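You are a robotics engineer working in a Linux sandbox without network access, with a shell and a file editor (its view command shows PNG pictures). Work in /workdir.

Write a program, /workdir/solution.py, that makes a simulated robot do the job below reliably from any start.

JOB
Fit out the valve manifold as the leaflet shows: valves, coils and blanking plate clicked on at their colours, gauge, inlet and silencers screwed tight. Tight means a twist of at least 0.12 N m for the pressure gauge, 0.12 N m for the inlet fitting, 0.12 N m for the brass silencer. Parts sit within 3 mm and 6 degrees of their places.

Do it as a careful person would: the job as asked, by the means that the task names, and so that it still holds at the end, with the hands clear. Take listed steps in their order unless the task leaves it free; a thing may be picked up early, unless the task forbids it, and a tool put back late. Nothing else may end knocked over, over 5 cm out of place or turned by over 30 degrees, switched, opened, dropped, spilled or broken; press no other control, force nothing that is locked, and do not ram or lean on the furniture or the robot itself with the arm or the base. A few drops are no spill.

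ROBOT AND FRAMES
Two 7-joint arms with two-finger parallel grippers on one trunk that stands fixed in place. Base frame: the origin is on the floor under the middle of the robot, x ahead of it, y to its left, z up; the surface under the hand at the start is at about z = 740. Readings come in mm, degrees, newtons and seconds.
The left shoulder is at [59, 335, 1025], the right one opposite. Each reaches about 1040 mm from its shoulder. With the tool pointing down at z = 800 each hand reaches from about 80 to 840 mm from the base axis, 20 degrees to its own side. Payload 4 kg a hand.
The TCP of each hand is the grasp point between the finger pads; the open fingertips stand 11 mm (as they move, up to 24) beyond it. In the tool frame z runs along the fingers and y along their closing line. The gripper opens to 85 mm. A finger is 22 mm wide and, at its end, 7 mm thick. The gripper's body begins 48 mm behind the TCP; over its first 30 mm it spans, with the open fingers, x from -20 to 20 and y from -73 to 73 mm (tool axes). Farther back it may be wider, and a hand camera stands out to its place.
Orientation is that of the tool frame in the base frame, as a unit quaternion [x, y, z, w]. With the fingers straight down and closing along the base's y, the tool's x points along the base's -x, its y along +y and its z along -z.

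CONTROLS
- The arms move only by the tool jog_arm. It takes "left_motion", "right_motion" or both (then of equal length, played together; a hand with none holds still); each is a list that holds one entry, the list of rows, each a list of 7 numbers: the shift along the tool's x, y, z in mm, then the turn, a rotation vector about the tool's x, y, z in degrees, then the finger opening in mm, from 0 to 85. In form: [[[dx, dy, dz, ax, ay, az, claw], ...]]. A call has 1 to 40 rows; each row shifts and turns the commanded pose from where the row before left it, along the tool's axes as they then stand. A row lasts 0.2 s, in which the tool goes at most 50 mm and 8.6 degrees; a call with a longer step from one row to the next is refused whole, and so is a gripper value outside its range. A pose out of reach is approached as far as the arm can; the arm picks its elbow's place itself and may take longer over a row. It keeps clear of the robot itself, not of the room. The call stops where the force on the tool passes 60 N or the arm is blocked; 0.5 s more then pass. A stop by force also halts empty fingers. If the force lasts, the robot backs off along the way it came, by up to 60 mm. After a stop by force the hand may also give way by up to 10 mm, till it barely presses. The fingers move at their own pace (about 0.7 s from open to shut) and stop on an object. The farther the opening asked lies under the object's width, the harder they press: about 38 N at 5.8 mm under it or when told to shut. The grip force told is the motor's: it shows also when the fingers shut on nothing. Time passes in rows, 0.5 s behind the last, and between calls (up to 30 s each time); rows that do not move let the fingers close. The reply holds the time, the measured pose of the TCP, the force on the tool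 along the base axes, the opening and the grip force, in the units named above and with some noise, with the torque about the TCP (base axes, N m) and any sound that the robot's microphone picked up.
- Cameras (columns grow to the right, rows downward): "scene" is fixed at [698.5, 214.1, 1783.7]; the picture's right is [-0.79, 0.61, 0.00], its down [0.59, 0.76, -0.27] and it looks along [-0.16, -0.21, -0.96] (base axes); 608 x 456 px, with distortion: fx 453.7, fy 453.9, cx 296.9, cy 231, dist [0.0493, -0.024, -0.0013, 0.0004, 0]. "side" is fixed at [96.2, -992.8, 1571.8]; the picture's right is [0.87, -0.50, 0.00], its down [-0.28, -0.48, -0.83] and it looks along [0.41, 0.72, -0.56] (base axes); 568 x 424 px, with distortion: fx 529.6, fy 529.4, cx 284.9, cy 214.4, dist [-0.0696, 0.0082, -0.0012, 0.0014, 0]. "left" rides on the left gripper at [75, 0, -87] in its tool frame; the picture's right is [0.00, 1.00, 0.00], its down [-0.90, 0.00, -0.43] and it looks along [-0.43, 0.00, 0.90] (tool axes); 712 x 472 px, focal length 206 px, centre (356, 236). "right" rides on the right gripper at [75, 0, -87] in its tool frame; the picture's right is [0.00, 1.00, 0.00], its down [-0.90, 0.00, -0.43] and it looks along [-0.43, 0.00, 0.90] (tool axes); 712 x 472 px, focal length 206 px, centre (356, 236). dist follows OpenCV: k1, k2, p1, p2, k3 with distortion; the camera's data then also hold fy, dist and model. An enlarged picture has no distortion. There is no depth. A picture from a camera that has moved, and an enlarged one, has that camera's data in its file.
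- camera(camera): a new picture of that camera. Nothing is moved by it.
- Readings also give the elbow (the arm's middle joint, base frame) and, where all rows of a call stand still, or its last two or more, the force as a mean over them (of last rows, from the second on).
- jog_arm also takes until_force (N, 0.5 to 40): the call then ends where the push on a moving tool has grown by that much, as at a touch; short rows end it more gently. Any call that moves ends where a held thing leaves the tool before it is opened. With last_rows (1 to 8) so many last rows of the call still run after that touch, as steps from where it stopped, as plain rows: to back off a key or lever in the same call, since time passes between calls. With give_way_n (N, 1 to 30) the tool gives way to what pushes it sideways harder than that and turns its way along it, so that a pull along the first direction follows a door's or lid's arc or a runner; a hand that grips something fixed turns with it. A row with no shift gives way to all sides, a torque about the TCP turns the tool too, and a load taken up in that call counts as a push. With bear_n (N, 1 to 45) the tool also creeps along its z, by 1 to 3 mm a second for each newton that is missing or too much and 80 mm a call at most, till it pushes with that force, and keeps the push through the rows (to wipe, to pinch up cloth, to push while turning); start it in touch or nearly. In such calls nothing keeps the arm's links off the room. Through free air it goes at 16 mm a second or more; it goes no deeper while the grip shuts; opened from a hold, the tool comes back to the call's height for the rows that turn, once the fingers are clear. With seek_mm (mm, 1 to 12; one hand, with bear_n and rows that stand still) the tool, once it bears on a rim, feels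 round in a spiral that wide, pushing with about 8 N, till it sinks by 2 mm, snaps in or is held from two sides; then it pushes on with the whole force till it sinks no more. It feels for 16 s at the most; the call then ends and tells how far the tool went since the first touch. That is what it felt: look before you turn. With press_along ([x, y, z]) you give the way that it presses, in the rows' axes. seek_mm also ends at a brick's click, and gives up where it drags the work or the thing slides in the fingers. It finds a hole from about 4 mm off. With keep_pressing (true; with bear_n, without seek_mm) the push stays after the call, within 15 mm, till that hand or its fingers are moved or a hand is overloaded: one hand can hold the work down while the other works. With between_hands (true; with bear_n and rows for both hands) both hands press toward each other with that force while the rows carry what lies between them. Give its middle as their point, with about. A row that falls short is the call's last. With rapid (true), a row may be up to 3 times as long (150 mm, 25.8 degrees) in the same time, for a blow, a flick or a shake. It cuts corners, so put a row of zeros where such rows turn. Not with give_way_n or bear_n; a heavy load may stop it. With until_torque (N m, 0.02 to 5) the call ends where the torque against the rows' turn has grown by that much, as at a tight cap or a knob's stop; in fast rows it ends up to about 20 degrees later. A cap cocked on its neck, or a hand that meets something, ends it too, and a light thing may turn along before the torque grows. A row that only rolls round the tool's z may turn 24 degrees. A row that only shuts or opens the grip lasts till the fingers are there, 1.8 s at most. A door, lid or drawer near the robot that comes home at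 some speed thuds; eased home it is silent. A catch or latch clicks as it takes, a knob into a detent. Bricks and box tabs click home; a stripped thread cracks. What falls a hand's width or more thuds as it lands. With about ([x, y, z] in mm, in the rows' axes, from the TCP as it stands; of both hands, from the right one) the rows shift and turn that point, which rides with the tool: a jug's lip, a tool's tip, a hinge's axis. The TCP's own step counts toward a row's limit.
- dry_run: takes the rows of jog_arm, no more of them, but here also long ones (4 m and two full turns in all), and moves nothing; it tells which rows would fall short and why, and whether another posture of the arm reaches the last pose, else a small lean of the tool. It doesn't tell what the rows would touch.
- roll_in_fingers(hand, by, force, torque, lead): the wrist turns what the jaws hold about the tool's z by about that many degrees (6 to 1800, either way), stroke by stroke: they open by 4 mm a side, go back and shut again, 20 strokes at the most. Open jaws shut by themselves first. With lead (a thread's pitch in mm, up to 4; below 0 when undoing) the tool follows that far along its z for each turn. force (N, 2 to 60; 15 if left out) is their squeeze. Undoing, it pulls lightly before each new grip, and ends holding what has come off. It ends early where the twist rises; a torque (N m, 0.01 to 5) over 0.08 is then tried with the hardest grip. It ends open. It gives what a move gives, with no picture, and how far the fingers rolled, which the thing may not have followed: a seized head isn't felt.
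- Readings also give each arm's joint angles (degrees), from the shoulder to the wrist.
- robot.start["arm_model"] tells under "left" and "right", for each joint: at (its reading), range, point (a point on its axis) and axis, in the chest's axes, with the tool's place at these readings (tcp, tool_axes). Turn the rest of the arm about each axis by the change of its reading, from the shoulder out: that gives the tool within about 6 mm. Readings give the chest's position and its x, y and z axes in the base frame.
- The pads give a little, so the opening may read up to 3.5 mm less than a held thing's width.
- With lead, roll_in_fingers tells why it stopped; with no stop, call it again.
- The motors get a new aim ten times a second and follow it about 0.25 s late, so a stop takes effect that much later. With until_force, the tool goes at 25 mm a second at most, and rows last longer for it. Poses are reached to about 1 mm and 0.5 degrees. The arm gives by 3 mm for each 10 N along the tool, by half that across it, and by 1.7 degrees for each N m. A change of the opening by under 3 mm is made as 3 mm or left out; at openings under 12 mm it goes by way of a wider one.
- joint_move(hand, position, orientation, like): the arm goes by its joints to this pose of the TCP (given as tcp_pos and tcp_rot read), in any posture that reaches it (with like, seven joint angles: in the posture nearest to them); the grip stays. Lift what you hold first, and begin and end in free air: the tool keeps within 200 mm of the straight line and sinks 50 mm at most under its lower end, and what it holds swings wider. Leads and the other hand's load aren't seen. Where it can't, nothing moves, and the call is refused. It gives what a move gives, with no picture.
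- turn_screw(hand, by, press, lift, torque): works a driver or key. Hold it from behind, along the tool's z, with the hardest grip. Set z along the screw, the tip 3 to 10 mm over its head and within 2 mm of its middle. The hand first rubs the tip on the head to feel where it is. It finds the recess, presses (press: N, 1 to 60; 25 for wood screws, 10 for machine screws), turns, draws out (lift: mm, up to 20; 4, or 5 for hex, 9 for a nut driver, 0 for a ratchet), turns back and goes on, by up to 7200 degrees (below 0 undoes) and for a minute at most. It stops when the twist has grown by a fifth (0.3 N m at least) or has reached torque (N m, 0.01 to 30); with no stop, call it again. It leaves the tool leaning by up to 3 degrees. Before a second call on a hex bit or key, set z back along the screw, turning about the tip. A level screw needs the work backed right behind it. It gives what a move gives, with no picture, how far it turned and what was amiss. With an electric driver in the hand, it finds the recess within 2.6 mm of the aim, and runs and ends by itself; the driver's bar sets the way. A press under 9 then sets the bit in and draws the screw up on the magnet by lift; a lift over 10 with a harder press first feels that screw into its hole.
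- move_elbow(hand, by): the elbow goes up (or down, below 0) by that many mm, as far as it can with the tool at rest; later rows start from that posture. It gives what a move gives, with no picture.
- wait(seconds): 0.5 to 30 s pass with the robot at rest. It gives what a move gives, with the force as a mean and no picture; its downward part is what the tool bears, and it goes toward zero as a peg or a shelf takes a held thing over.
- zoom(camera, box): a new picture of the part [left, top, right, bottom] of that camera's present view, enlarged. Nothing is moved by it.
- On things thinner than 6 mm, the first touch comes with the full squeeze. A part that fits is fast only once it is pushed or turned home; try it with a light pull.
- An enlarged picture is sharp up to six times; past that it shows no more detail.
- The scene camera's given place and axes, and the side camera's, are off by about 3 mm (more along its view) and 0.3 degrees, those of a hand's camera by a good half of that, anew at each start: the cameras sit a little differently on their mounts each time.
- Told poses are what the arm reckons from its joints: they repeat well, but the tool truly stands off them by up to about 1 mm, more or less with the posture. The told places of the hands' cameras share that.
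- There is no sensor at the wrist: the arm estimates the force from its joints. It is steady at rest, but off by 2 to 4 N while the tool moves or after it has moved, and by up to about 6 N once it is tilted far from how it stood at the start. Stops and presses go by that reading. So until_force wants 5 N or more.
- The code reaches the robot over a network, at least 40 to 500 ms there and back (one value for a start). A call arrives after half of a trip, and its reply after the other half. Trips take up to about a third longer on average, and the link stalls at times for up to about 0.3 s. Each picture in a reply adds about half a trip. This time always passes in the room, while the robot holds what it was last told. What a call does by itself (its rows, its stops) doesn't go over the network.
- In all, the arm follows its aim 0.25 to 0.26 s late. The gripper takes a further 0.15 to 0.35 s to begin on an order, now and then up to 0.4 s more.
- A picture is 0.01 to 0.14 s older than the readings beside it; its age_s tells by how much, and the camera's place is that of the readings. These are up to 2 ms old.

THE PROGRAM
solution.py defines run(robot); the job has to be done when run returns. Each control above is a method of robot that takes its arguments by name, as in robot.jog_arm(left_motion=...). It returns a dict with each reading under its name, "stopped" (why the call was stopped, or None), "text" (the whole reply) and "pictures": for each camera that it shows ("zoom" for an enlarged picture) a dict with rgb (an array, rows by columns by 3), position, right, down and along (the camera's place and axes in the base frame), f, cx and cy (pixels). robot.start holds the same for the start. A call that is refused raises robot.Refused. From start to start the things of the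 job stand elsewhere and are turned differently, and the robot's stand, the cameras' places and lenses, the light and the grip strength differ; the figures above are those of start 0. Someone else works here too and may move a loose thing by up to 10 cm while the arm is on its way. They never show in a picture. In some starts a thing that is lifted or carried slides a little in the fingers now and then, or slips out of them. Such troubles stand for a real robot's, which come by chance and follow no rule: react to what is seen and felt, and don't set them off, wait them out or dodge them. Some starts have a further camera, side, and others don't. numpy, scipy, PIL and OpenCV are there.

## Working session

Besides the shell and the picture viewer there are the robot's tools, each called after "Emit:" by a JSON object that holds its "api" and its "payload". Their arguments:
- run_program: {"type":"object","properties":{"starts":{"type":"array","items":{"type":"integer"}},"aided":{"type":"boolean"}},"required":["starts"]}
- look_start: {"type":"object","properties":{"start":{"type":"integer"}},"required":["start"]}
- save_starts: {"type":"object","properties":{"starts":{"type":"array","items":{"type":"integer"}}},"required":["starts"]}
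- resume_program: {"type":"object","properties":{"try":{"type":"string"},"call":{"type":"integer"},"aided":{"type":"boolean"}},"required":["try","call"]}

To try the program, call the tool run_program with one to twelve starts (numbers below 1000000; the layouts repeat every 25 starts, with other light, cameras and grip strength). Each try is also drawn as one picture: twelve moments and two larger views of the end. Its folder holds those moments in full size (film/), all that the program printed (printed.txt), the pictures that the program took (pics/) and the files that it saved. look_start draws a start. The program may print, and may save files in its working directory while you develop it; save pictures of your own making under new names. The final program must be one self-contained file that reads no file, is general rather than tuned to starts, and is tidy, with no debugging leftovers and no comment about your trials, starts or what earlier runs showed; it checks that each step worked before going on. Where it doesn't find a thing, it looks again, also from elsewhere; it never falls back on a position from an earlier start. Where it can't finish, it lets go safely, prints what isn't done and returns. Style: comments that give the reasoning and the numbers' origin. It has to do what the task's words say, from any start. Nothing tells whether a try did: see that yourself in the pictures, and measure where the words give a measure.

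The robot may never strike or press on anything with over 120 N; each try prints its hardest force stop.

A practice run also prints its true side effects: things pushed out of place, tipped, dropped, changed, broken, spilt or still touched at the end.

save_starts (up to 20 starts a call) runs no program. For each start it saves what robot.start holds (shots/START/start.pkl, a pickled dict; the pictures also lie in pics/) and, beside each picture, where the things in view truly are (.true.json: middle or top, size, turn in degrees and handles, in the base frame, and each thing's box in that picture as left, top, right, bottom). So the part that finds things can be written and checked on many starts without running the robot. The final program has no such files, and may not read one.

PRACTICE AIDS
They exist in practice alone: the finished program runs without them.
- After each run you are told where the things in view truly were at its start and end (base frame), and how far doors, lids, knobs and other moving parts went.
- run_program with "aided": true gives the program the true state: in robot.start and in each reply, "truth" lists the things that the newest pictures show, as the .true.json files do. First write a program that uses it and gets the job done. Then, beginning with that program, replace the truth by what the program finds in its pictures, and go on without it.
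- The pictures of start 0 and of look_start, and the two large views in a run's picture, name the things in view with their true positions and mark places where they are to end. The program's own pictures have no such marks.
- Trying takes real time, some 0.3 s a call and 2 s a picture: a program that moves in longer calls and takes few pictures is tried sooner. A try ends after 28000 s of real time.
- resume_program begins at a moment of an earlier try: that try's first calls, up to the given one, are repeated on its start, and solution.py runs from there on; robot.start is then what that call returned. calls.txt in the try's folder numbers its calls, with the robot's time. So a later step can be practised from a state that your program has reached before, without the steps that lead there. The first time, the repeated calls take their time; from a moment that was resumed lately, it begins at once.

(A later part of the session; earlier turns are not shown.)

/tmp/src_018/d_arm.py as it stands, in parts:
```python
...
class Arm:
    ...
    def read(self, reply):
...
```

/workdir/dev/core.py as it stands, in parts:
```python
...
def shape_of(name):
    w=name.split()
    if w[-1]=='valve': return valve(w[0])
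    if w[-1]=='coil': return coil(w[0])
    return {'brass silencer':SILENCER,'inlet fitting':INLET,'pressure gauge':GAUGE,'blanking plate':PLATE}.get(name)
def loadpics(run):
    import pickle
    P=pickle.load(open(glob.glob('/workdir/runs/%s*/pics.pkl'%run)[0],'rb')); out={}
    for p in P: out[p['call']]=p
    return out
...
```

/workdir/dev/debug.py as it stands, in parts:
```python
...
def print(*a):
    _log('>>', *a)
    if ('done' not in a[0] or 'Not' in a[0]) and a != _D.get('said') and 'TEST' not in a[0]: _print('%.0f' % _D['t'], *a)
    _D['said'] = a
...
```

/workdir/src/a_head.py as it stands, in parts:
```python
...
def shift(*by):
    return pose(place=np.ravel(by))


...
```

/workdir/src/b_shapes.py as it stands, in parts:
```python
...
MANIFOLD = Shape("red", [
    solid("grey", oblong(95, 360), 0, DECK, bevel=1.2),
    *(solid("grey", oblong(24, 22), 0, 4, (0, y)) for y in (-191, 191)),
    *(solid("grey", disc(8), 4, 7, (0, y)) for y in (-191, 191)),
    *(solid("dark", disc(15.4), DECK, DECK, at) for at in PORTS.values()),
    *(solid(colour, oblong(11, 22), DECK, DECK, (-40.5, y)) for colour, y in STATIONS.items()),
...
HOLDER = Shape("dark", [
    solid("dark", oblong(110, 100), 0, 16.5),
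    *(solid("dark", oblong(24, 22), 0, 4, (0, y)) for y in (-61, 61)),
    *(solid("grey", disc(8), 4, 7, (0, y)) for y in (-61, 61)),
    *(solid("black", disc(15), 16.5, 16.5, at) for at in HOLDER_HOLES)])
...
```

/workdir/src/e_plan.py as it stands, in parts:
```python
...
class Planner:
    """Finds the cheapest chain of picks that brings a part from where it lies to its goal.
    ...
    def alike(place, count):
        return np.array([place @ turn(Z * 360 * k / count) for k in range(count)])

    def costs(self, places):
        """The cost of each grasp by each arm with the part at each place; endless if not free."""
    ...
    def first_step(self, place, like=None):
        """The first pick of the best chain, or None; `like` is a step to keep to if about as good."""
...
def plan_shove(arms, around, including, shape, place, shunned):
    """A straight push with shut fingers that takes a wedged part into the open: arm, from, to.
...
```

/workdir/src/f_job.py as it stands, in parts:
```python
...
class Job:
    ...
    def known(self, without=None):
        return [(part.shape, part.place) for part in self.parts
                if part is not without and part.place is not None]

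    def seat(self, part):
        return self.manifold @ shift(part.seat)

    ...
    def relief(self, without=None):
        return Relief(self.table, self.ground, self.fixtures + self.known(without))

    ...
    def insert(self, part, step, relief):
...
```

```bash
cd /workdir; python dev/lg.py 024_start10 2185 2800 1 | grep -v 'fit base\|HEARD snap\|\. move' | sed 's/ ERR/ E/; s/truth //' | cut -c1-175 | head -90
```

```text
== 024_start10
2189 #936 -> near [634.7 10.2 812.1] [633.8 12.7 799.4] z[0 0 100] x[-98 20 0] E [-0.2 2.7 0.4] tilt 0 yaw 92.0 q0.60/1.25 o177
2202 #945 >> red coil: done
2202 #945 -> right w 24 16 final tool [600.4 -263.8 773.4] z[0 0 -100] x[83 56 0] to [634.7 -29.8 832.6] z[0 0 -100] x[50 86 0]
2213 #952 -> near [600.4 -263.8 752.9] [600.7 -265.7 739.9] z[0 0 100] x[100 7 0] E [-0.3 0.3 -0.1] tilt 0 yaw 74.0 q0.77/1.58 o178
2213 #952 -> right w 24 16 final tool [600.7 -265.7 773.5] z[0 0 -100] x[83 56 0] to [634.7 -29.8 832.6] z[0 0 -100] x[50 86 0]
2230 #961 let_go
2233 #963 >> yellow coil: TEST DROP at [628.3 -61.7 842.1]
2233 #963 survey
2242 #971 -> near [682.2 -397.3 753.1] [682. -397.7 739.9] z[0 0 100] x[100 3 0] E [0. 2.3 -0.1] tilt 0 yaw 0.0 q0.81/1.63 o179
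2242 #972 -> near [644.6 -85.4 752.1] [636.3 -53.5 801.9] z[-64 60 47] x[-55 -79 26] E [0.9 0.4 -1. ] tilt 62 yaw 172.0 q0.69/1.47 o180
2242 #972 -> no step
2255 #977 -> near [627.9 -45.6 808. ] [635.6 -53.1 801.9] z[-65 60 47] x[-55 -80 26] E [0.2 0.7 -1. ] tilt 62 yaw 172.0 q0.55/1.39 o181
2255 #977 -> no step
2255 #977 shove yellow coil
2272 #985 . jog_ r 10 {'until_force': 10} [612.1 -37.6 830.8] F [-0.1 -0.9 0.1] w 4.0 STOP row7 touch HEARD pop
2273 #986 >> Something popped loose.
2278 #990 -> near [617.7 10.2 797.1] [616.3 9.7 767.7] z[0 0 100] x[100 0 0] E [-0.7 -0.3 -0.3] tilt 0 yaw -90.0 q0.73/1.43 o182
2298 #1004 >> red valve: done
2301 #1008 -> near [617.7 -29.8 797.1] [616.3 -29.9 768.5] z[0 0 100] x[100 3 0] E [-0.7 0.1 -0.5] tilt 0 yaw -88.0 q0.68/1.45 o183
2316 #1018 >> yellow valve: done
2320 #1022 -> near [617.6 -69.8 797.1] [616.6 -69.9 767.9] z[0 0 100] x[100 0 0] E [-0.4 0.1 -0.1] tilt 0 yaw -90.0 q0.67/1.42 o184
2331 #1027 . jog_ r 2 [606.7 -70.5 822.3] F [2.6 0.8 0.2] w 12.8 HEARD pop
2334 #1030 >> green valve: done
2334 #1030 >> Something popped loose.
2338 #1034 -> near [617.7 10.2 797.1] [616.4 9.6 767.8] z[0 0 100] x[100 0 0] E [-0.6 -0.4 -0.2] tilt 0 yaw -90.0 q0.71/1.40 o185
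2359 #1048 >> red valve: done
2363 #1052 -> near [617.7 -29.8 797.1] [616.4 -30. 767.8] z[0 0 100] x[100 2 0] E [-0.6 -0. -0.2] tilt 0 yaw -89.0 q0.68/1.45 o186
2384 #1067 >> yellow valve: done
2387 #1071 -> near [617.6 -69.8 797.1] [616.6 -70. 768.1] z[0 0 100] x[100 0 0] E [-0.4 0. 0.1] tilt 0 yaw -90.0 q0.67/1.42 o187
2406 #1084 >> green valve: done
2411 #1088 -> near [617.5 -109.8 776.1] [616.8 -110.1 767.4] z[0 0 100] x[100 0 0] E [-0.2 -0.1 -0.6] tilt 0 yaw -90.0 q0.84/1.78 o188
2428 #1100 >> blanking plate: done
2437 #1106 -> near [634.7 10.2 811.1] [634. 12.6 798.3] z[0 0 100] x[-97 24 0] E [-0. 2.6 0.3] tilt 0 yaw 92.0 q0.59/1.24 o189
2455 #1118 . jog_ l 2 [633.3 11.3 849.2] F [0.9 0.7 4.3] w 13.6 STOP stopped in row 2 (left hand): the held thing left the tool; the commanded pose is now the measured one
2455 #1118 >> red coil: it slipped out of the fingers
2462 #1122 -> near [634.3 11.4 811.7] [633.8 9.5 798.7] z[0 0 100] x[-94 33 0] E [-0.2 -0.5 0.7] tilt 0 yaw 92.0 q0.60/1.32 o190
2480 #1135 >> red coil: done
2480 #1135 survey
2491 #1144 -> near [681.5 -397.9 753.1] [681.8 -397.4 739.8] z[0 0 100] x[99 13 0] E [-0.2 2.6 -0.2] tilt 0 yaw 0.0 q0.83/1.64 o191
2491 #1145 -> near [655. -87.3 752.1] [650.2 -43.8 811.1] z[-100 -4 0] x[4 -100 0] E [-1.8 5.8 6.1] tilt 89 yaw -101.0 q0.60/1.36 o192
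2491 #1146 -> near [646.4 -65.5 780.1] [650.2 -43.7 811.1] z[-100 -4 0] x[4 -100 0] E [-1.8 5.8 6.1] tilt 89 yaw -101.0 q0.60/1.37 o193
2491 #1147 -> near [637.5 -44.6 810.1] [650.2 -43.8 811.1] z[-100 -4 0] x[4 -100 0] E [-1.8 5.8 6.1] tilt 89 yaw -101.0 q0.61/1.37 o194
2491 #1147 -> right w 26 16 stage tool [637.4 -49. 828.8] z[-1 26 -97] x[4 -97 -26] to [450. 0. 770.5] z[0 0 -100] x[87 50 0]
2510 #1152 -> near [637.2 -44.2 811.1] [651.2 -49. 804. ] z[-100 -1 2] x[1 -100 -1] E [-0.8 0.9 -0.7] tilt 89 yaw -101.0 q0.43/1.10 o195
2510 #1152 -> right w 26 16 stage tool [638.8 -55.1 825.8] z[-3 27 -96] x[0 -96 -27] to [450. 0. 774.5] z[0 0 -100] x[87 50 0]
2525 #1159 -> [443.1 11.2 855. ] z[50 -87 0] x[87 50 0] held [-0.2 -12.6 21.8] z[0 100 0] x[100 0 0] E [-0.4 -0. -1. ] tilt 90 yaw 31.0 q0.65/1.52 o196
2534 #1163 -> right w 24 16 final tool [457.6 -13.8 770.8] z[-35 61 -71] x[35 -61 -71] to [634.6 -48.6 827.2] z[0 71 -71] x[0 71 71]
2541 #1167 -> near [450.1 -0.7 752.1] [442.5 10.3 752. ] z[50 -87 0] x[87 50 0] E [0. 0.1 0. ] tilt 90 yaw 30.0 q0.81/1.62 o197
2541 #1167 -> right w 24 16 final tool [456.6 -14. 770.8] z[-35 61 -71] x[35 -61 -71] to [634.6 -48.6 827.2] z[0 71 -71] x[0 71 71]
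2557 #1175 -> [635. -31. 847.7] z[-1 0 100] x[-100 0 -1] held [-7. 0.4 32.9] z[71 0 -71] x[0 -100 0] E [-0. 0. -0.3] tilt 0 yaw 115.0 q0.68/1.30 o198
2575 #1187 -> near [634.7 -29.8 812.1] [633.3 -29.2 799.2] z[0 0 100] x[-100 1 0] E [-0.7 0.8 0.2] tilt 0 yaw 112.0 q0.62/1.23 o199
2586 #1196 >> yellow coil: done
2586 #1196 -> right w 24 16 final tool [681.8 -397.4 773.3] z[0 0 -100] x[92 -38 0] to [634.6 -69.8 832.6] z[0 0 -100] x[50 86 0]
2593 #1201 -> near [681.8 -397.4 752.8] [681.9 -399.6 739.8] z[0 0 100] x[99 15 0] E [-0.1 0.4 -0.2] tilt 0 yaw 0.0 q0.71/1.42 o200
2593 #1201 -> right w 24 16 final tool [681.9 -399.6 773.3] z[0 0 -100] x[93 -37 0] to [634.6 -69.8 832.6] z[0 0 -100] x[50 86 0]
2610 #1209 let_go
2613 #1211 >> green coil: TEST DROP at [644.1 -104. 841.5]
2613 #1211 survey
2622 #1219 -> near [706.3 -65.2 753.1] [705.4 -64.2 765.9] z[0 0 -100] x[-99 16 0] E [0.4 1.8 -0.1] tilt 180 yaw -3.0 q0.79/1.55 o201
2622 #1219 -> no step
2633 #1225 -> near [705.4 -64.2 752.9] [704. -65. 765.9] z[0 0 -100] x[-100 -9 0] E [-1. 1. -0.1] tilt 180 yaw -3.0 q0.69/1.40 o202
2633 #1225 -> no step
2633 #1225 shove green coil
2653 #1233 survey
2665 #1241 -> near [715.7 -28.7 753.1] [714.7 -27.6 765.9] z[0 0 -100] x[-100 3 0] E [0.7 0.4 -0.1] tilt 180 yaw -1.0 q0.81/1.57 o203
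2665 #1241 -> no step
2675 #1246 -> near [714.7 -27.6 752.9] [713.4 -27.9 765.8] z[0 0 -100] x[-100 5 0] E [-0.6 0.1 -0.2] tilt 180 yaw -1.0 q0.71/1.40 o204
2675 #1246 -> no step
2675 #1246 shove green coil
2694 #1253 survey
2705 #1261 -> near [722.1 12.1 753.1] [721.6 11.1 766. ] z[0 0 -100] x[-100 -1 0] E [-0.4 2.1 -0. ] tilt 180 yaw -15.0 q0.85/1.63 o205
2705 #1261 -> no step
2712 #1264 dry left : (row 6: joint 4 at its end ; short by 21.0 mm and 1.0 degrees; no clear posture reaches the last pose from here; it does with the tool turned by [-2.0, -
2712 #1265 dry left : (row 6: joint 4 at its end ; short by 21.0 mm and 1.0 degrees; no clear posture reaches the last pose from here; it does with the tool turned by [-2.0, -
2712 #1266 dry left : (row 6: joint 4 at its end ; short by 21.0 mm and 1.0 degrees; no clear posture reaches the last pose from here; it does with the tool turned by [-2.0, -
2712 #1267 dry left : (row 8: joint 5, 7 at its end ; short by 15.0 mm and 13.0 degrees; no clear posture reaches the last pose from here; it does with the tool turned by [-2.
2716 #1270 dry left : (row 6: joint 4 at its end ; short by 21.0 mm and 1.0 degrees; no clear posture reaches the last pose from here; it does with the tool turned by [-2.0, -
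2716 #1271 dry left : (row 6: joint 4 at its end ; short by 21.0 mm and 1.0 degrees; no clear posture reaches the last pose from here; it does with the tool turned by [-2.0, -
2716 #1272 dry left : (row 6: joint 4 at its end ; short by 21.0 mm and 1.0 degrees; no clear posture reaches the last pose from here; it does with the tool turned by [-2.0, -
2716 #1273 dry left : (row 8: joint 5, 7 at its end ; short by 15.0 mm and 13.0 degrees; no clear posture reaches the last pose from here; it does with the tool turned by [-2.
2716 #1273 >> green coil: the left arm can't reach the pose
2716 #1273 -> no step
2716 #1274 dry left : (row 6: joint 4 at its end ; short by 21.0 mm and 1.0 degrees; no clear posture reaches the last pose from here; it does with the tool turned by [-2.0, -
2716 #1275 dry left : (row 6: joint 4 at its end ; short by 21.0 mm and 1.0 degrees; no clear posture reaches the last pose from here; it does with the tool turned by [-2.0, -
2716 #1276 dry left : (row 6: joint 4 at its end ; short by 21.0 mm and 1.0 degrees; no clear posture reaches the last pose from here; it does with the tool turned by [-2.0, -
2716 #1277 dry left : (row 8: joint 5, 7 at its end ; short by 15.0 mm and 13.0 degrees; no clear posture reaches the last pose from here; it does with the tool turned by [-2.
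2719 #1280 dry left : (row 6: joint 4 at its end ; short by 21.0 mm and 1.0 degrees; no clear posture reaches the last pose from here; it does with the tool turned by [-2.0, -
2719 #1281 dry left : (row 6: joint 4 at its end ; short by 21.0 mm and 1.0 degrees; no clear posture reaches the last pose from here; it does with the tool turned by [-2.0, -
2719 #1282 dry left : (row 6: joint 4 at its end ; short by 21.0 mm and 1.0 degrees; no clear posture reaches the last pose from here; it does with the tool turned by [-2.0, -Traceback (most recent call last):
  File "/workdir/dev/lg.py", line 20, in <module>
    print('%.0f %s %s'%(t,l[7:12].strip(),body[:190]))
    ~~~~~^^^^^^^^^^^^^^^^^^^^^^^^^^^^^^^^^^^^^^^^^^^^^
BrokenPipeError: [Errno 32] Broken pipe
```

```bash
cd /workdir && cat > dev/t25.py <<'EOF'
"""replay planner at a locate context: run call"""
import sys,pickle; sys.path.insert(0,'/workdir/dev')
from core import *
exec(open('/workdir/src/f_job.py').read())
class R: start=pickle.load(open('/workdir/shots/0/start.pkl','rb'))
def state(run,call,leaf=(212,-220,200)):
    p=loadpics(run)[call]; L=p['locate']; J=Job(R); known=[({'manifold':MANIFOLD,'holder':HOLDER}.get(n) or shape_of(n),pl) for n,pl in L['known']]
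    J.manifold=known[0][1]; J.table=J.manifold[2,3]; J.fixtures=known; J.leaflet=leaf
    part=[q for q in J.parts if q.name==L['name'] or ('silencer' in q.name and 'silencer' in L['name'])][0]; part.place=L['found'][0]
    rel=J.relief(part); pl=Planner(J.arms,rel,part.shape,shift(0,0,part.proud)@J.seat(part),[])
    return J,part,rel,pl
if __name__=='__main__':
    J,part,rel,pl=state(sys.argv[1],int(sys.argv[2]))
    s=pl.first_step(part.place); print(s and (s.arm.side,s.tool[:3,2],s.final))
    places=pl.alike(part.place,part.shape.sides); c=pl.costs(places)
    ok=np.isfinite(c).any(0); print('free grasps',ok.sum(1),'finish',np.isfinite(pl.finish).any(0).sum(1),'detour',np.isfinite(pl.detour).any(0).sum(1))
    ang=lambda g: sorted(set(np.degrees(np.arccos(-pl.tools[g,2,2].clip(-1,1))).round().astype(int).tolist()))
    for a in (0,1): print(a,'pick',ang(np.nonzero(ok[a])[0]),'finish',ang(np.nonzero(np.isfinite(pl.finish).any(0)[a])[0]),'detour',ang(np.nonzero(np.isfinite(pl.detour).any(0)[a])[0]))
    try: print(plan_shove(J.arms,rel,J.relief(),part.shape,part.place,[])[1:])
    except Setback as e: print(e)
EOF
python dev/t25.py 024_start10 1219; grep 'manifold \[' runs/024_start10/log.txt | cut -c1-400; python dev/lg.py 024_start7 2150 2208 1 | cut -c1-200 | head -20;  python dev/lg.py 024_start7 1870 1922 1 | cut -c1-200 | head -20
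```

```text
  28.2 #22    -> manifold [617.7 -19.8 740.1] z[  0   0 100] x[100   0   0] [ 0.  -0.  -0.1] ['[598.8 281.  740.1] z[  0   0 100] x[100   0   0]'] [array([-1.9,  0. ,  0.7]), array([ 1.3, -0.1, -2. ])] (np.float64(224.0), np.float64(-234.0), np.float64(280.0))
== 024_start7
2154 #1013 let_go
2156 #1015 >> green coil: TEST DROP at [626. -135.5 839.6]
2156 #1015 survey
2166 #1023 -> near [617.6 -136.7 752. ] [618.2 -151. 804.8] z[-100 1 0] x[-1 -92 39] ERR [1.2 -0.9 -1.2] truth tilt 90 yaw 90.0 q0.49/1.27 o154
2166 #1024 -> near [611.4 -143.5 780. ] [618.6 -150.4 802.7] z[-100 1 0] x[-1 -91 -42] ERR [1.6 -0.4 -3.3] truth tilt 90 yaw 90.0 q0.50/1.28 o155
2166 #1025 -> near [604.6 -151.8 810. ] [618.5 -150.6 803.3] z[-100 1 0] x[-1 -100 7] ERR [1.5 -0.6 -2.7] truth tilt 90 yaw 90.0 q0.50/1.29 o156
2166 #1025 -> no step
2182 #1031 -> near [605.5 -150.6 803.3] [618.6 -150. 803.5] z[-100 1 0] x[-1 -100 7] ERR [1.6 0.1 -2.5] truth tilt 90 yaw 90.0 q0.50/1.32 o157
2182 #1031 -> no step
2182 #1031 shove green coil
2182 #1031 >> green coil: there is no room to take it
2182 #1031 -> no step
2182 #1032 -> near [605.6 -149.9 803.5] [618.5 -150.1 803.6] z[-100 1 0] x[-1 -100 7] ERR [1.5 0. -2.4] truth tilt 90 yaw 90.0 q0.50/1.32 o158
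2182 #1032 -> no step
2182 #1032 shove green coil
2182 #1032 >> green coil: there is no room to take it
2182 #1032 -> no step
2182 #1033 -> near [605.5 -150. 803.6] [618.4 -150.1 803.8] z[-100 1 0] x[-1 -100 7] ERR [1.4 0. -2.2] truth tilt 90 yaw 90.0 q0.50/1.32 o159
2182 #1033 -> no step
== 024_start7
1877 #831 -> [638.8 -94.2 846. ] z[-20 10 97] x[-50 -87 -1] held [-8. 0.7 36.4] z[53 1 -85] x[-1 100 1] ERR [1.1 -0.9 -2.3] truth tilt 0 yaw 36.0 q0.91/1.73 o136
1877 #831 fit base q0.86 [-1.6 -0.4 -0.1]
1887 #840 -> [632.7 -89.9 848.1] z[0 0 100] x[-50 -87 0] held [-8. 0.8 36.4] z[53 1 -85] x[-1 100 1] ERR [0.7 -0.9 -1.9] truth tilt 13 yaw 36.0 q0.85/1.68 o137
1887 #840 fit base q0.74 [-1.8 -0.3 -0.1]
1896 #849 -> [632.8 -90.3 848.4] z[1 0 100] x[-50 -87 0] held [-7.9 1.1 36.2] z[53 1 -85] x[-1 100 1] ERR [0.9 -1.3 -2.6] truth tilt 13 yaw 36.0 q0.85/1.67 o138
1896 #849 fit base q0.77 [-1.7 -0.6 -0.1]
1905 #856 let_go
1907 #858 . move r 0  [623.8 -82.9 900.5] F [-0.8 1.2 0.8] w 23.5
1921 #865 >> red coil: it doesn't go in
1921 #865 surveyTraceback (most recent call last):
  File "/workdir/dev/t25.py", line 13, in <module>
    J,part,rel,pl=state(sys.argv[1],int(sys.argv[2]))
                  ~~~~~^^^^^^^^^^^^^^^^^^^^^^^^^^^^^^
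  File "/workdir/dev/t25.py", line 7, in state
    p=loadpics(run)[call]; L=p['locate']; J=Job(R); known=[({'manifold':MANIFOLD,'holder':HOLDER}.get(n) or shape_of(n),pl) for n,pl in L['known']]
      ~~~~~~~~~~~~~^^^^^^
KeyError: 1219
```

```bash
cd /workdir; wc -l src/*.py; cat src/a_head.py src/b_shapes.py
```

```text
   71 src/a_head.py
  193 src/b_shapes.py
  332 src/c_see.py
  235 src/d_arm.py
  231 src/e_plan.py
  532 src/f_job.py
 1594 total
"""Fit out the valve manifold.

Each part is found in the hand cameras' pictures by matching a small solid model, carried to its
seat (by way of a free spot on the table where it has to be turned or handed over), and then
screwed tight or pressed until it clicks. Lengths are in mm, angles in degrees, forces in N.
"""
from collections import Counter, namedtuple
from contextlib import contextmanager, suppress
from dataclasses import dataclass, field
from functools import cache
from itertools import product

import cv2
import numpy as np
from scipy.spatial.transform import Rotation

X, Y, Z = np.eye(3)
inv, norm = np.linalg.inv, np.linalg.norm


class Setback(Exception):
    """A step did not work out; the hand is empty and the step may be tried again."""
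    tries = 1       # how many of a part's tries it uses up


class Impasse(Setback):
    """A setback that another try is unlikely to mend."""
    tries = 5


# ------------------------------------------------------------------ poses, as 4 x 4 matrices

def unit(v):
    return np.asarray(v, float) / norm(v, axis=-1, keepdims=True)


def pose(axes=np.eye(3), place=(0, 0, 0)):
    matrix = np.eye(4)
    matrix[:3, :3], matrix[:3, 3] = axes, place
    return matrix


def shift(*by):
    return pose(place=np.ravel(by))


def turn(vector):
    return pose(Rotation.from_rotvec(vector, degrees=True).as_matrix())


def turn_of(matrix):
    return Rotation.from_matrix(matrix[..., :3, :3]).as_rotvec(degrees=True)


def swing(source, target):
    """The shortest turn that takes one direction to another."""
    return pose(Rotation.align_vectors([target], [source])[0].as_matrix())


def about(point, motion):
    return shift(point) @ motion @ shift(-np.asarray(point))


def apply(matrix, points):
    return np.asarray(points, float) @ matrix[:3, :3].T + matrix[:3, 3]


def gap(a, b):
    """Distance and angle between two poses."""
    return norm(a[:3, 3] - b[:3, 3]), norm(turn_of(inv(a) @ b))


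# ------------------------------------------------------------------ what things look like

# Mean and spread of (log red/green, log blue/green, log brightness), all taken relative to the
# table top, which cancels a camera's colour cast. Sampled from hand-camera pictures.
COLOURS = {
    "table": ((0.00, 0.00, -0.10), (0.02, 0.02, 0.22)),
    "grey": ((0.05, -0.03, -0.12), (0.03, 0.03, 0.28)),
    "white": ((0.08, -0.08, 0.18), (0.03, 0.03, 0.20)),
    "dark": ((0.05, -0.01, -0.55), (0.03, 0.03, 0.17)),
    "black": ((0.03, -0.01, -1.05), (0.05, 0.05, 0.22)),
    "gloss": ((0.04, -0.01, -0.80), (0.04, 0.04, 0.33)),      # black that the light may turn grey
    "red": ((1.03, 0.00, 0.00), (0.20, 0.05, 0.30)),
    "yellow": ((0.26, -1.12, 0.10), (0.04, 0.22, 0.30)),
    "green": ((-0.63, -0.43, -0.36), (0.15, 0.10, 0.25)),
    "blue": ((-0.23, 0.43, -0.40), (0.12, 0.09, 0.40)),
    "brass": ((0.20, -0.48, -0.15), (0.045, 0.10, 0.30)),
    "shaded brass": ((0.18, -0.30, -0.68), (0.05, 0.08, 0.33)),
    "brown": ((0.31, -0.52, -0.38), (0.035, 0.07, 0.17)),
    "steel": ((0.05, -0.03, -0.45), (0.03, 0.03, 0.50)),
    "mirror": ((0.00, 0.00, 0.00), (9.00, 9.00, 9.00)),       # may show any colour
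}
INDEX = {name: i for i, name in enumerate(COLOURS)}


def oblong(length, width, bevel=0.0):
    corners = [(length / 2 - bevel, width / 2), (length / 2, width / 2 - bevel)]
    return np.vstack([np.multiply(corners, signs) for signs in product((1, -1), repeat=2)])


def disc(diameter, corners=24):
    angles = np.arange(corners) * 2 * np.pi / corners
    return np.c_[np.cos(angles), np.sin(angles)] * diameter / 2


def hexagon(flats):
    return disc(flats / np.cos(np.pi / 6), 6)


def solid(colour, section, bottom, top, at=(0, 0), taper=1.0, bevel=0.0):
    """A convex prism along z, as its colour and its corners."""
    inset = 1 - bevel / np.abs(section).max(0)
    rings = [(bottom, inset), (bottom + bevel, 1), (top - bevel, taper), (top, taper * inset)]
    return INDEX[colour], np.unique(np.vstack(
        [np.c_[section * scale + at, np.full(len(section), z)] for z, scale in rings]), axis=0)


@dataclass
class Grip:
    """A line through a part along which the pads can close on it."""
    point: tuple
    axis: np.ndarray
    width: float
    cost: float = 0.0
    depths: tuple = (6, 4, 2)     # how far the fingertips may pass the line, best first
    asides: tuple = (0, 4, -4)    # how far off the pads' middle the line may be


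@dataclass(eq=False)
class Shape:
    key: str                      # the colour by which the thing is first spotted
    solids: list
    steady: tuple = (-Z,)         # what may point down when we put it on the table
    other: tuple = ()             # what else may point down after a fall
    sides: int = 1                # how many turns about z look alike
    grips: tuple = ()

    def __post_init__(self):
        self.corners = np.vstack([corners for _, corners in self.solids])
        self.height = self.corners[:, 2].max()
        self.middle = Z * self.height / 2
        self.radius = norm(self.corners - self.middle, axis=1).max()
        # Points all through it, about 4 mm apart: on the lines between the corners of each solid.
        shares = np.linspace(0, 1, 17)[:, None, None, None]
        points = np.vstack([(corners[::3] * shares + corners[:, None] * (1 - shares)).reshape(-1, 3)
                            for _, corners in self.solids]) if self.grips else self.corners
        self.points = points[np.unique(np.rint(points / 4), axis=0, return_index=True)[1]]
        self.rests = []
        for down in (*self.steady, *self.other):
            laid = swing(down, -Z) @ shift(-self.middle)
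            self.rests.append(shift(0, 0, -apply(laid, self.corners)[:, 2].min()) @ laid)


# All sizes were measured in enlarged pictures. A part's origin is under its foot, z is up as
# mounted, and x points to the back of the manifold. A hexagon has its corners along x.
ROUND = 24
PINS = ((-18, 10), (8, 7))        # x and diameter; being unlike, they key valves and plate
STUD = solid("brass", disc(12.7), 0, 9, bevel=1.2)
BY_THE_STUD = Grip((0, 0, 4.5), X, 12.7, cost=0.7, depths=(5, 3), asides=(8, -8))
FOOTPRINT = oblong(64, 22, bevel=0.6)
SOCKETS = [solid("dark", disc(size + 2), 0, 0, (x, 0)) for x, size in PINS]
FLAT = (6, 3, 0, -2)              # on a flat face the tips need not reach the middle

SILENCER = Shape(
    "brown", [STUD, solid("brass", hexagon(21), 9, 21, bevel=0.7),
              solid("brown", disc(18.8), 21, 43, taper=0.8, bevel=0.7)],
    steady=[unit((0, -1, 0.14))], other=[-Z, Z], sides=6,
    grips=[Grip((0, 0, 16), X, 24.2), Grip((0, 0, 16), Y, 21),
           Grip((0, 0, 34), X, 16.6, cost=0.5),
           Grip((0, 0, 21.5), Z, 43, cost=0.6), BY_THE_STUD])
INLET = Shape(
    "blue", [STUD, solid("steel", hexagon(22), 9, 25, bevel=0.7), solid("mirror", hexagon(20.6), 25, 25),
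             solid("blue", disc(18), 25, 33, bevel=0.7)],
    steady=[-Y], other=[-Z, Z], sides=6,
    grips=[Grip((0, 0, 17), X, 25.4), Grip((0, 0, 17), Y, 22), Grip((0, 0, 16.5), Z, 33, cost=0.6),
           BY_THE_STUD])
GAUGE = Shape(
    "black", [STUD, solid("brass", disc(18), 9, 19), solid("black", disc(40), 19, 39, bevel=1.3),
              solid("white", disc(36.5), 39, 39)],
    steady=[-Z, -Y], other=[Z, unit((0, -1, -0.7))], sides=ROUND,
    grips=[Grip((0, 0, 29), X, 40), Grip((0, 0, 19.5), Z, 39, cost=0.7, asides=(0, 7, -7))])
PLATE = Shape(
    "black", [solid("black", FOOTPRINT, 0, 16, bevel=0.6),
              solid("white", oblong(10.5, 16.5), 16, 16, (-24, 0))],
    steady=[-Z, Y, -Y], other=[Z],
    grips=[Grip((0, 0, 8), X, 64, depths=FLAT[1:]), Grip((0, 0, 8), Y, 22, 0.1, FLAT[1:]),
           Grip((0, 0, 8), Z, 16, 0.1, FLAT[1:])])


def valve(colour):
    return Shape(
        colour, [solid("grey", FOOTPRINT, 0, 24, bevel=0.5), solid(colour, FOOTPRINT, 24, 30, bevel=0.5),
                 *(solid("blue", disc(10.2), 30, 35, (x, 0), bevel=0.5) for x in (-23, -10)),
                 solid("mirror", disc(9), 30, 56.7, (17, 0)),
                 solid("steel", disc(9), 56.7, 58, (17, 0), taper=0.7), *SOCKETS],
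        steady=[-Z, Y, -Y], other=[X, -X],
        grips=[Grip((0, 0, 17), X, 64, depths=FLAT), Grip((0, 0, 17), Y, 22, 0.05, FLAT),
               Grip((-14, 0, 17.5), Z, 35, cost=0.4)])


def coil(colour):
    return Shape(
        colour, [solid("gloss", disc(24), 0, 14, bevel=0.5), solid(colour, disc(24), 14, 26, bevel=0.5)],
        steady=[-Z, -Y], other=[Z], sides=ROUND,
        grips=[Grip((0, 0, 15), X, 24), Grip((0, 0, 13), Z, 26, cost=0.5, asides=(0, 7, -7))])


# The manifold's origin is on the table under its middle; x points back and y to the left.
DECK = 28
STATIONS = {"red": 30, "yellow": -10, "green": -50, "black": -90}
PORTS = {"inlet": (0, 155), "gauge": (0, 95), "rear": (26, -148), "front": (-26, -148)}
MANIFOLD = Shape("red", [
    solid("grey", oblong(95, 360), 0, DECK, bevel=1.2),
    *(solid("grey", oblong(24, 22), 0, 4, (0, y)) for y in (-191, 191)),
    *(solid("grey", disc(8), 4, 7, (0, y)) for y in (-191, 191)),
    *(solid("dark", disc(15.4), DECK, DECK, at) for at in PORTS.values()),
    *(solid(colour, oblong(11, 22), DECK, DECK, (-40.5, y)) for colour, y in STATIONS.items()),
    *(solid("brass", disc(size), DECK - 1.2, DECK + 7.8, (x, y), bevel=1.2)
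      for y in STATIONS.values() for x, size in PINS)])
HOLDER_HOLES = list(product((35, -35), (31, -31)))
HOLDER = Shape("dark", [
    solid("dark", oblong(110, 100), 0, 16.5),
    *(solid("dark", oblong(24, 22), 0, 4, (0, y)) for y in (-61, 61)),
    *(solid("grey", disc(8), 4, 7, (0, y)) for y in (-61, 61)),
    *(solid("black", disc(15), 16.5, 16.5, at) for at in HOLDER_HOLES)])


def tip(opening):
    """How far the fingertips stand beyond the TCP: they swing on links 57 mm long."""
    return np.sqrt(57.15 ** 2 - (opening / 2 - 4.9) ** 2) - 32.2


def pads(opening):
    """The two pads in the tool frame: 22 x 37 x 7.5 with the front corners rounded."""
    rounding = 5.0
    face = [(side * (11 - rounding + rounding * np.cos(a)), rounding * (np.sin(a) - 1))
            for side in (1, -1) for a in np.radians(range(0, 91, 15))] + [(11, -37), (-11, -37)]
    return Shape("black", [
        (INDEX["black"], np.array([(x, side * (opening / 2 + y), tip(opening) + z)
                                   for x, z in face for y in (0, 7.5)])) for side in (1, -1)])


def hand_boxes(width, opening):
    """Boxes (tool frame, lowest and highest corner) round the hand as it shuts from `opening`.

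    The first four are the fingers; sizes are from the robot's data and from pictures of the hand.
    """
    front, knuckle, inner, outer = tip(width), tip(opening) - 38, width / 2, opening / 2
    pairs = [((-11, inner, front - 6.5), (11, outer + 7.5, front)),
             ((-11, inner, knuckle), (11, outer + 13.5, front - 6.5)),
             ((-19, inner + 2, -48), (19, outer + 33, knuckle))]
    boxes = [np.sort(np.multiply(box, (1, side, 1)), axis=0) for box in pairs for side in (1, -1)]
    return boxes + [np.array(box) for box in (
        ((-20, -75, -100), (20, 75, -48)),        # links
        ((-57, -15, -130), (98, 15, -87)),        # camera and connector
        ((-46, -46, -330), (46, 46, -100)))]      # wrist


def hand_shape(opening):
    """What of the hand can be in its own camera's way."""
    return Shape("black", [(INDEX["black"], np.array(list(product(*box.T))))
                           for box in hand_boxes(opening, opening)[:7]])
```

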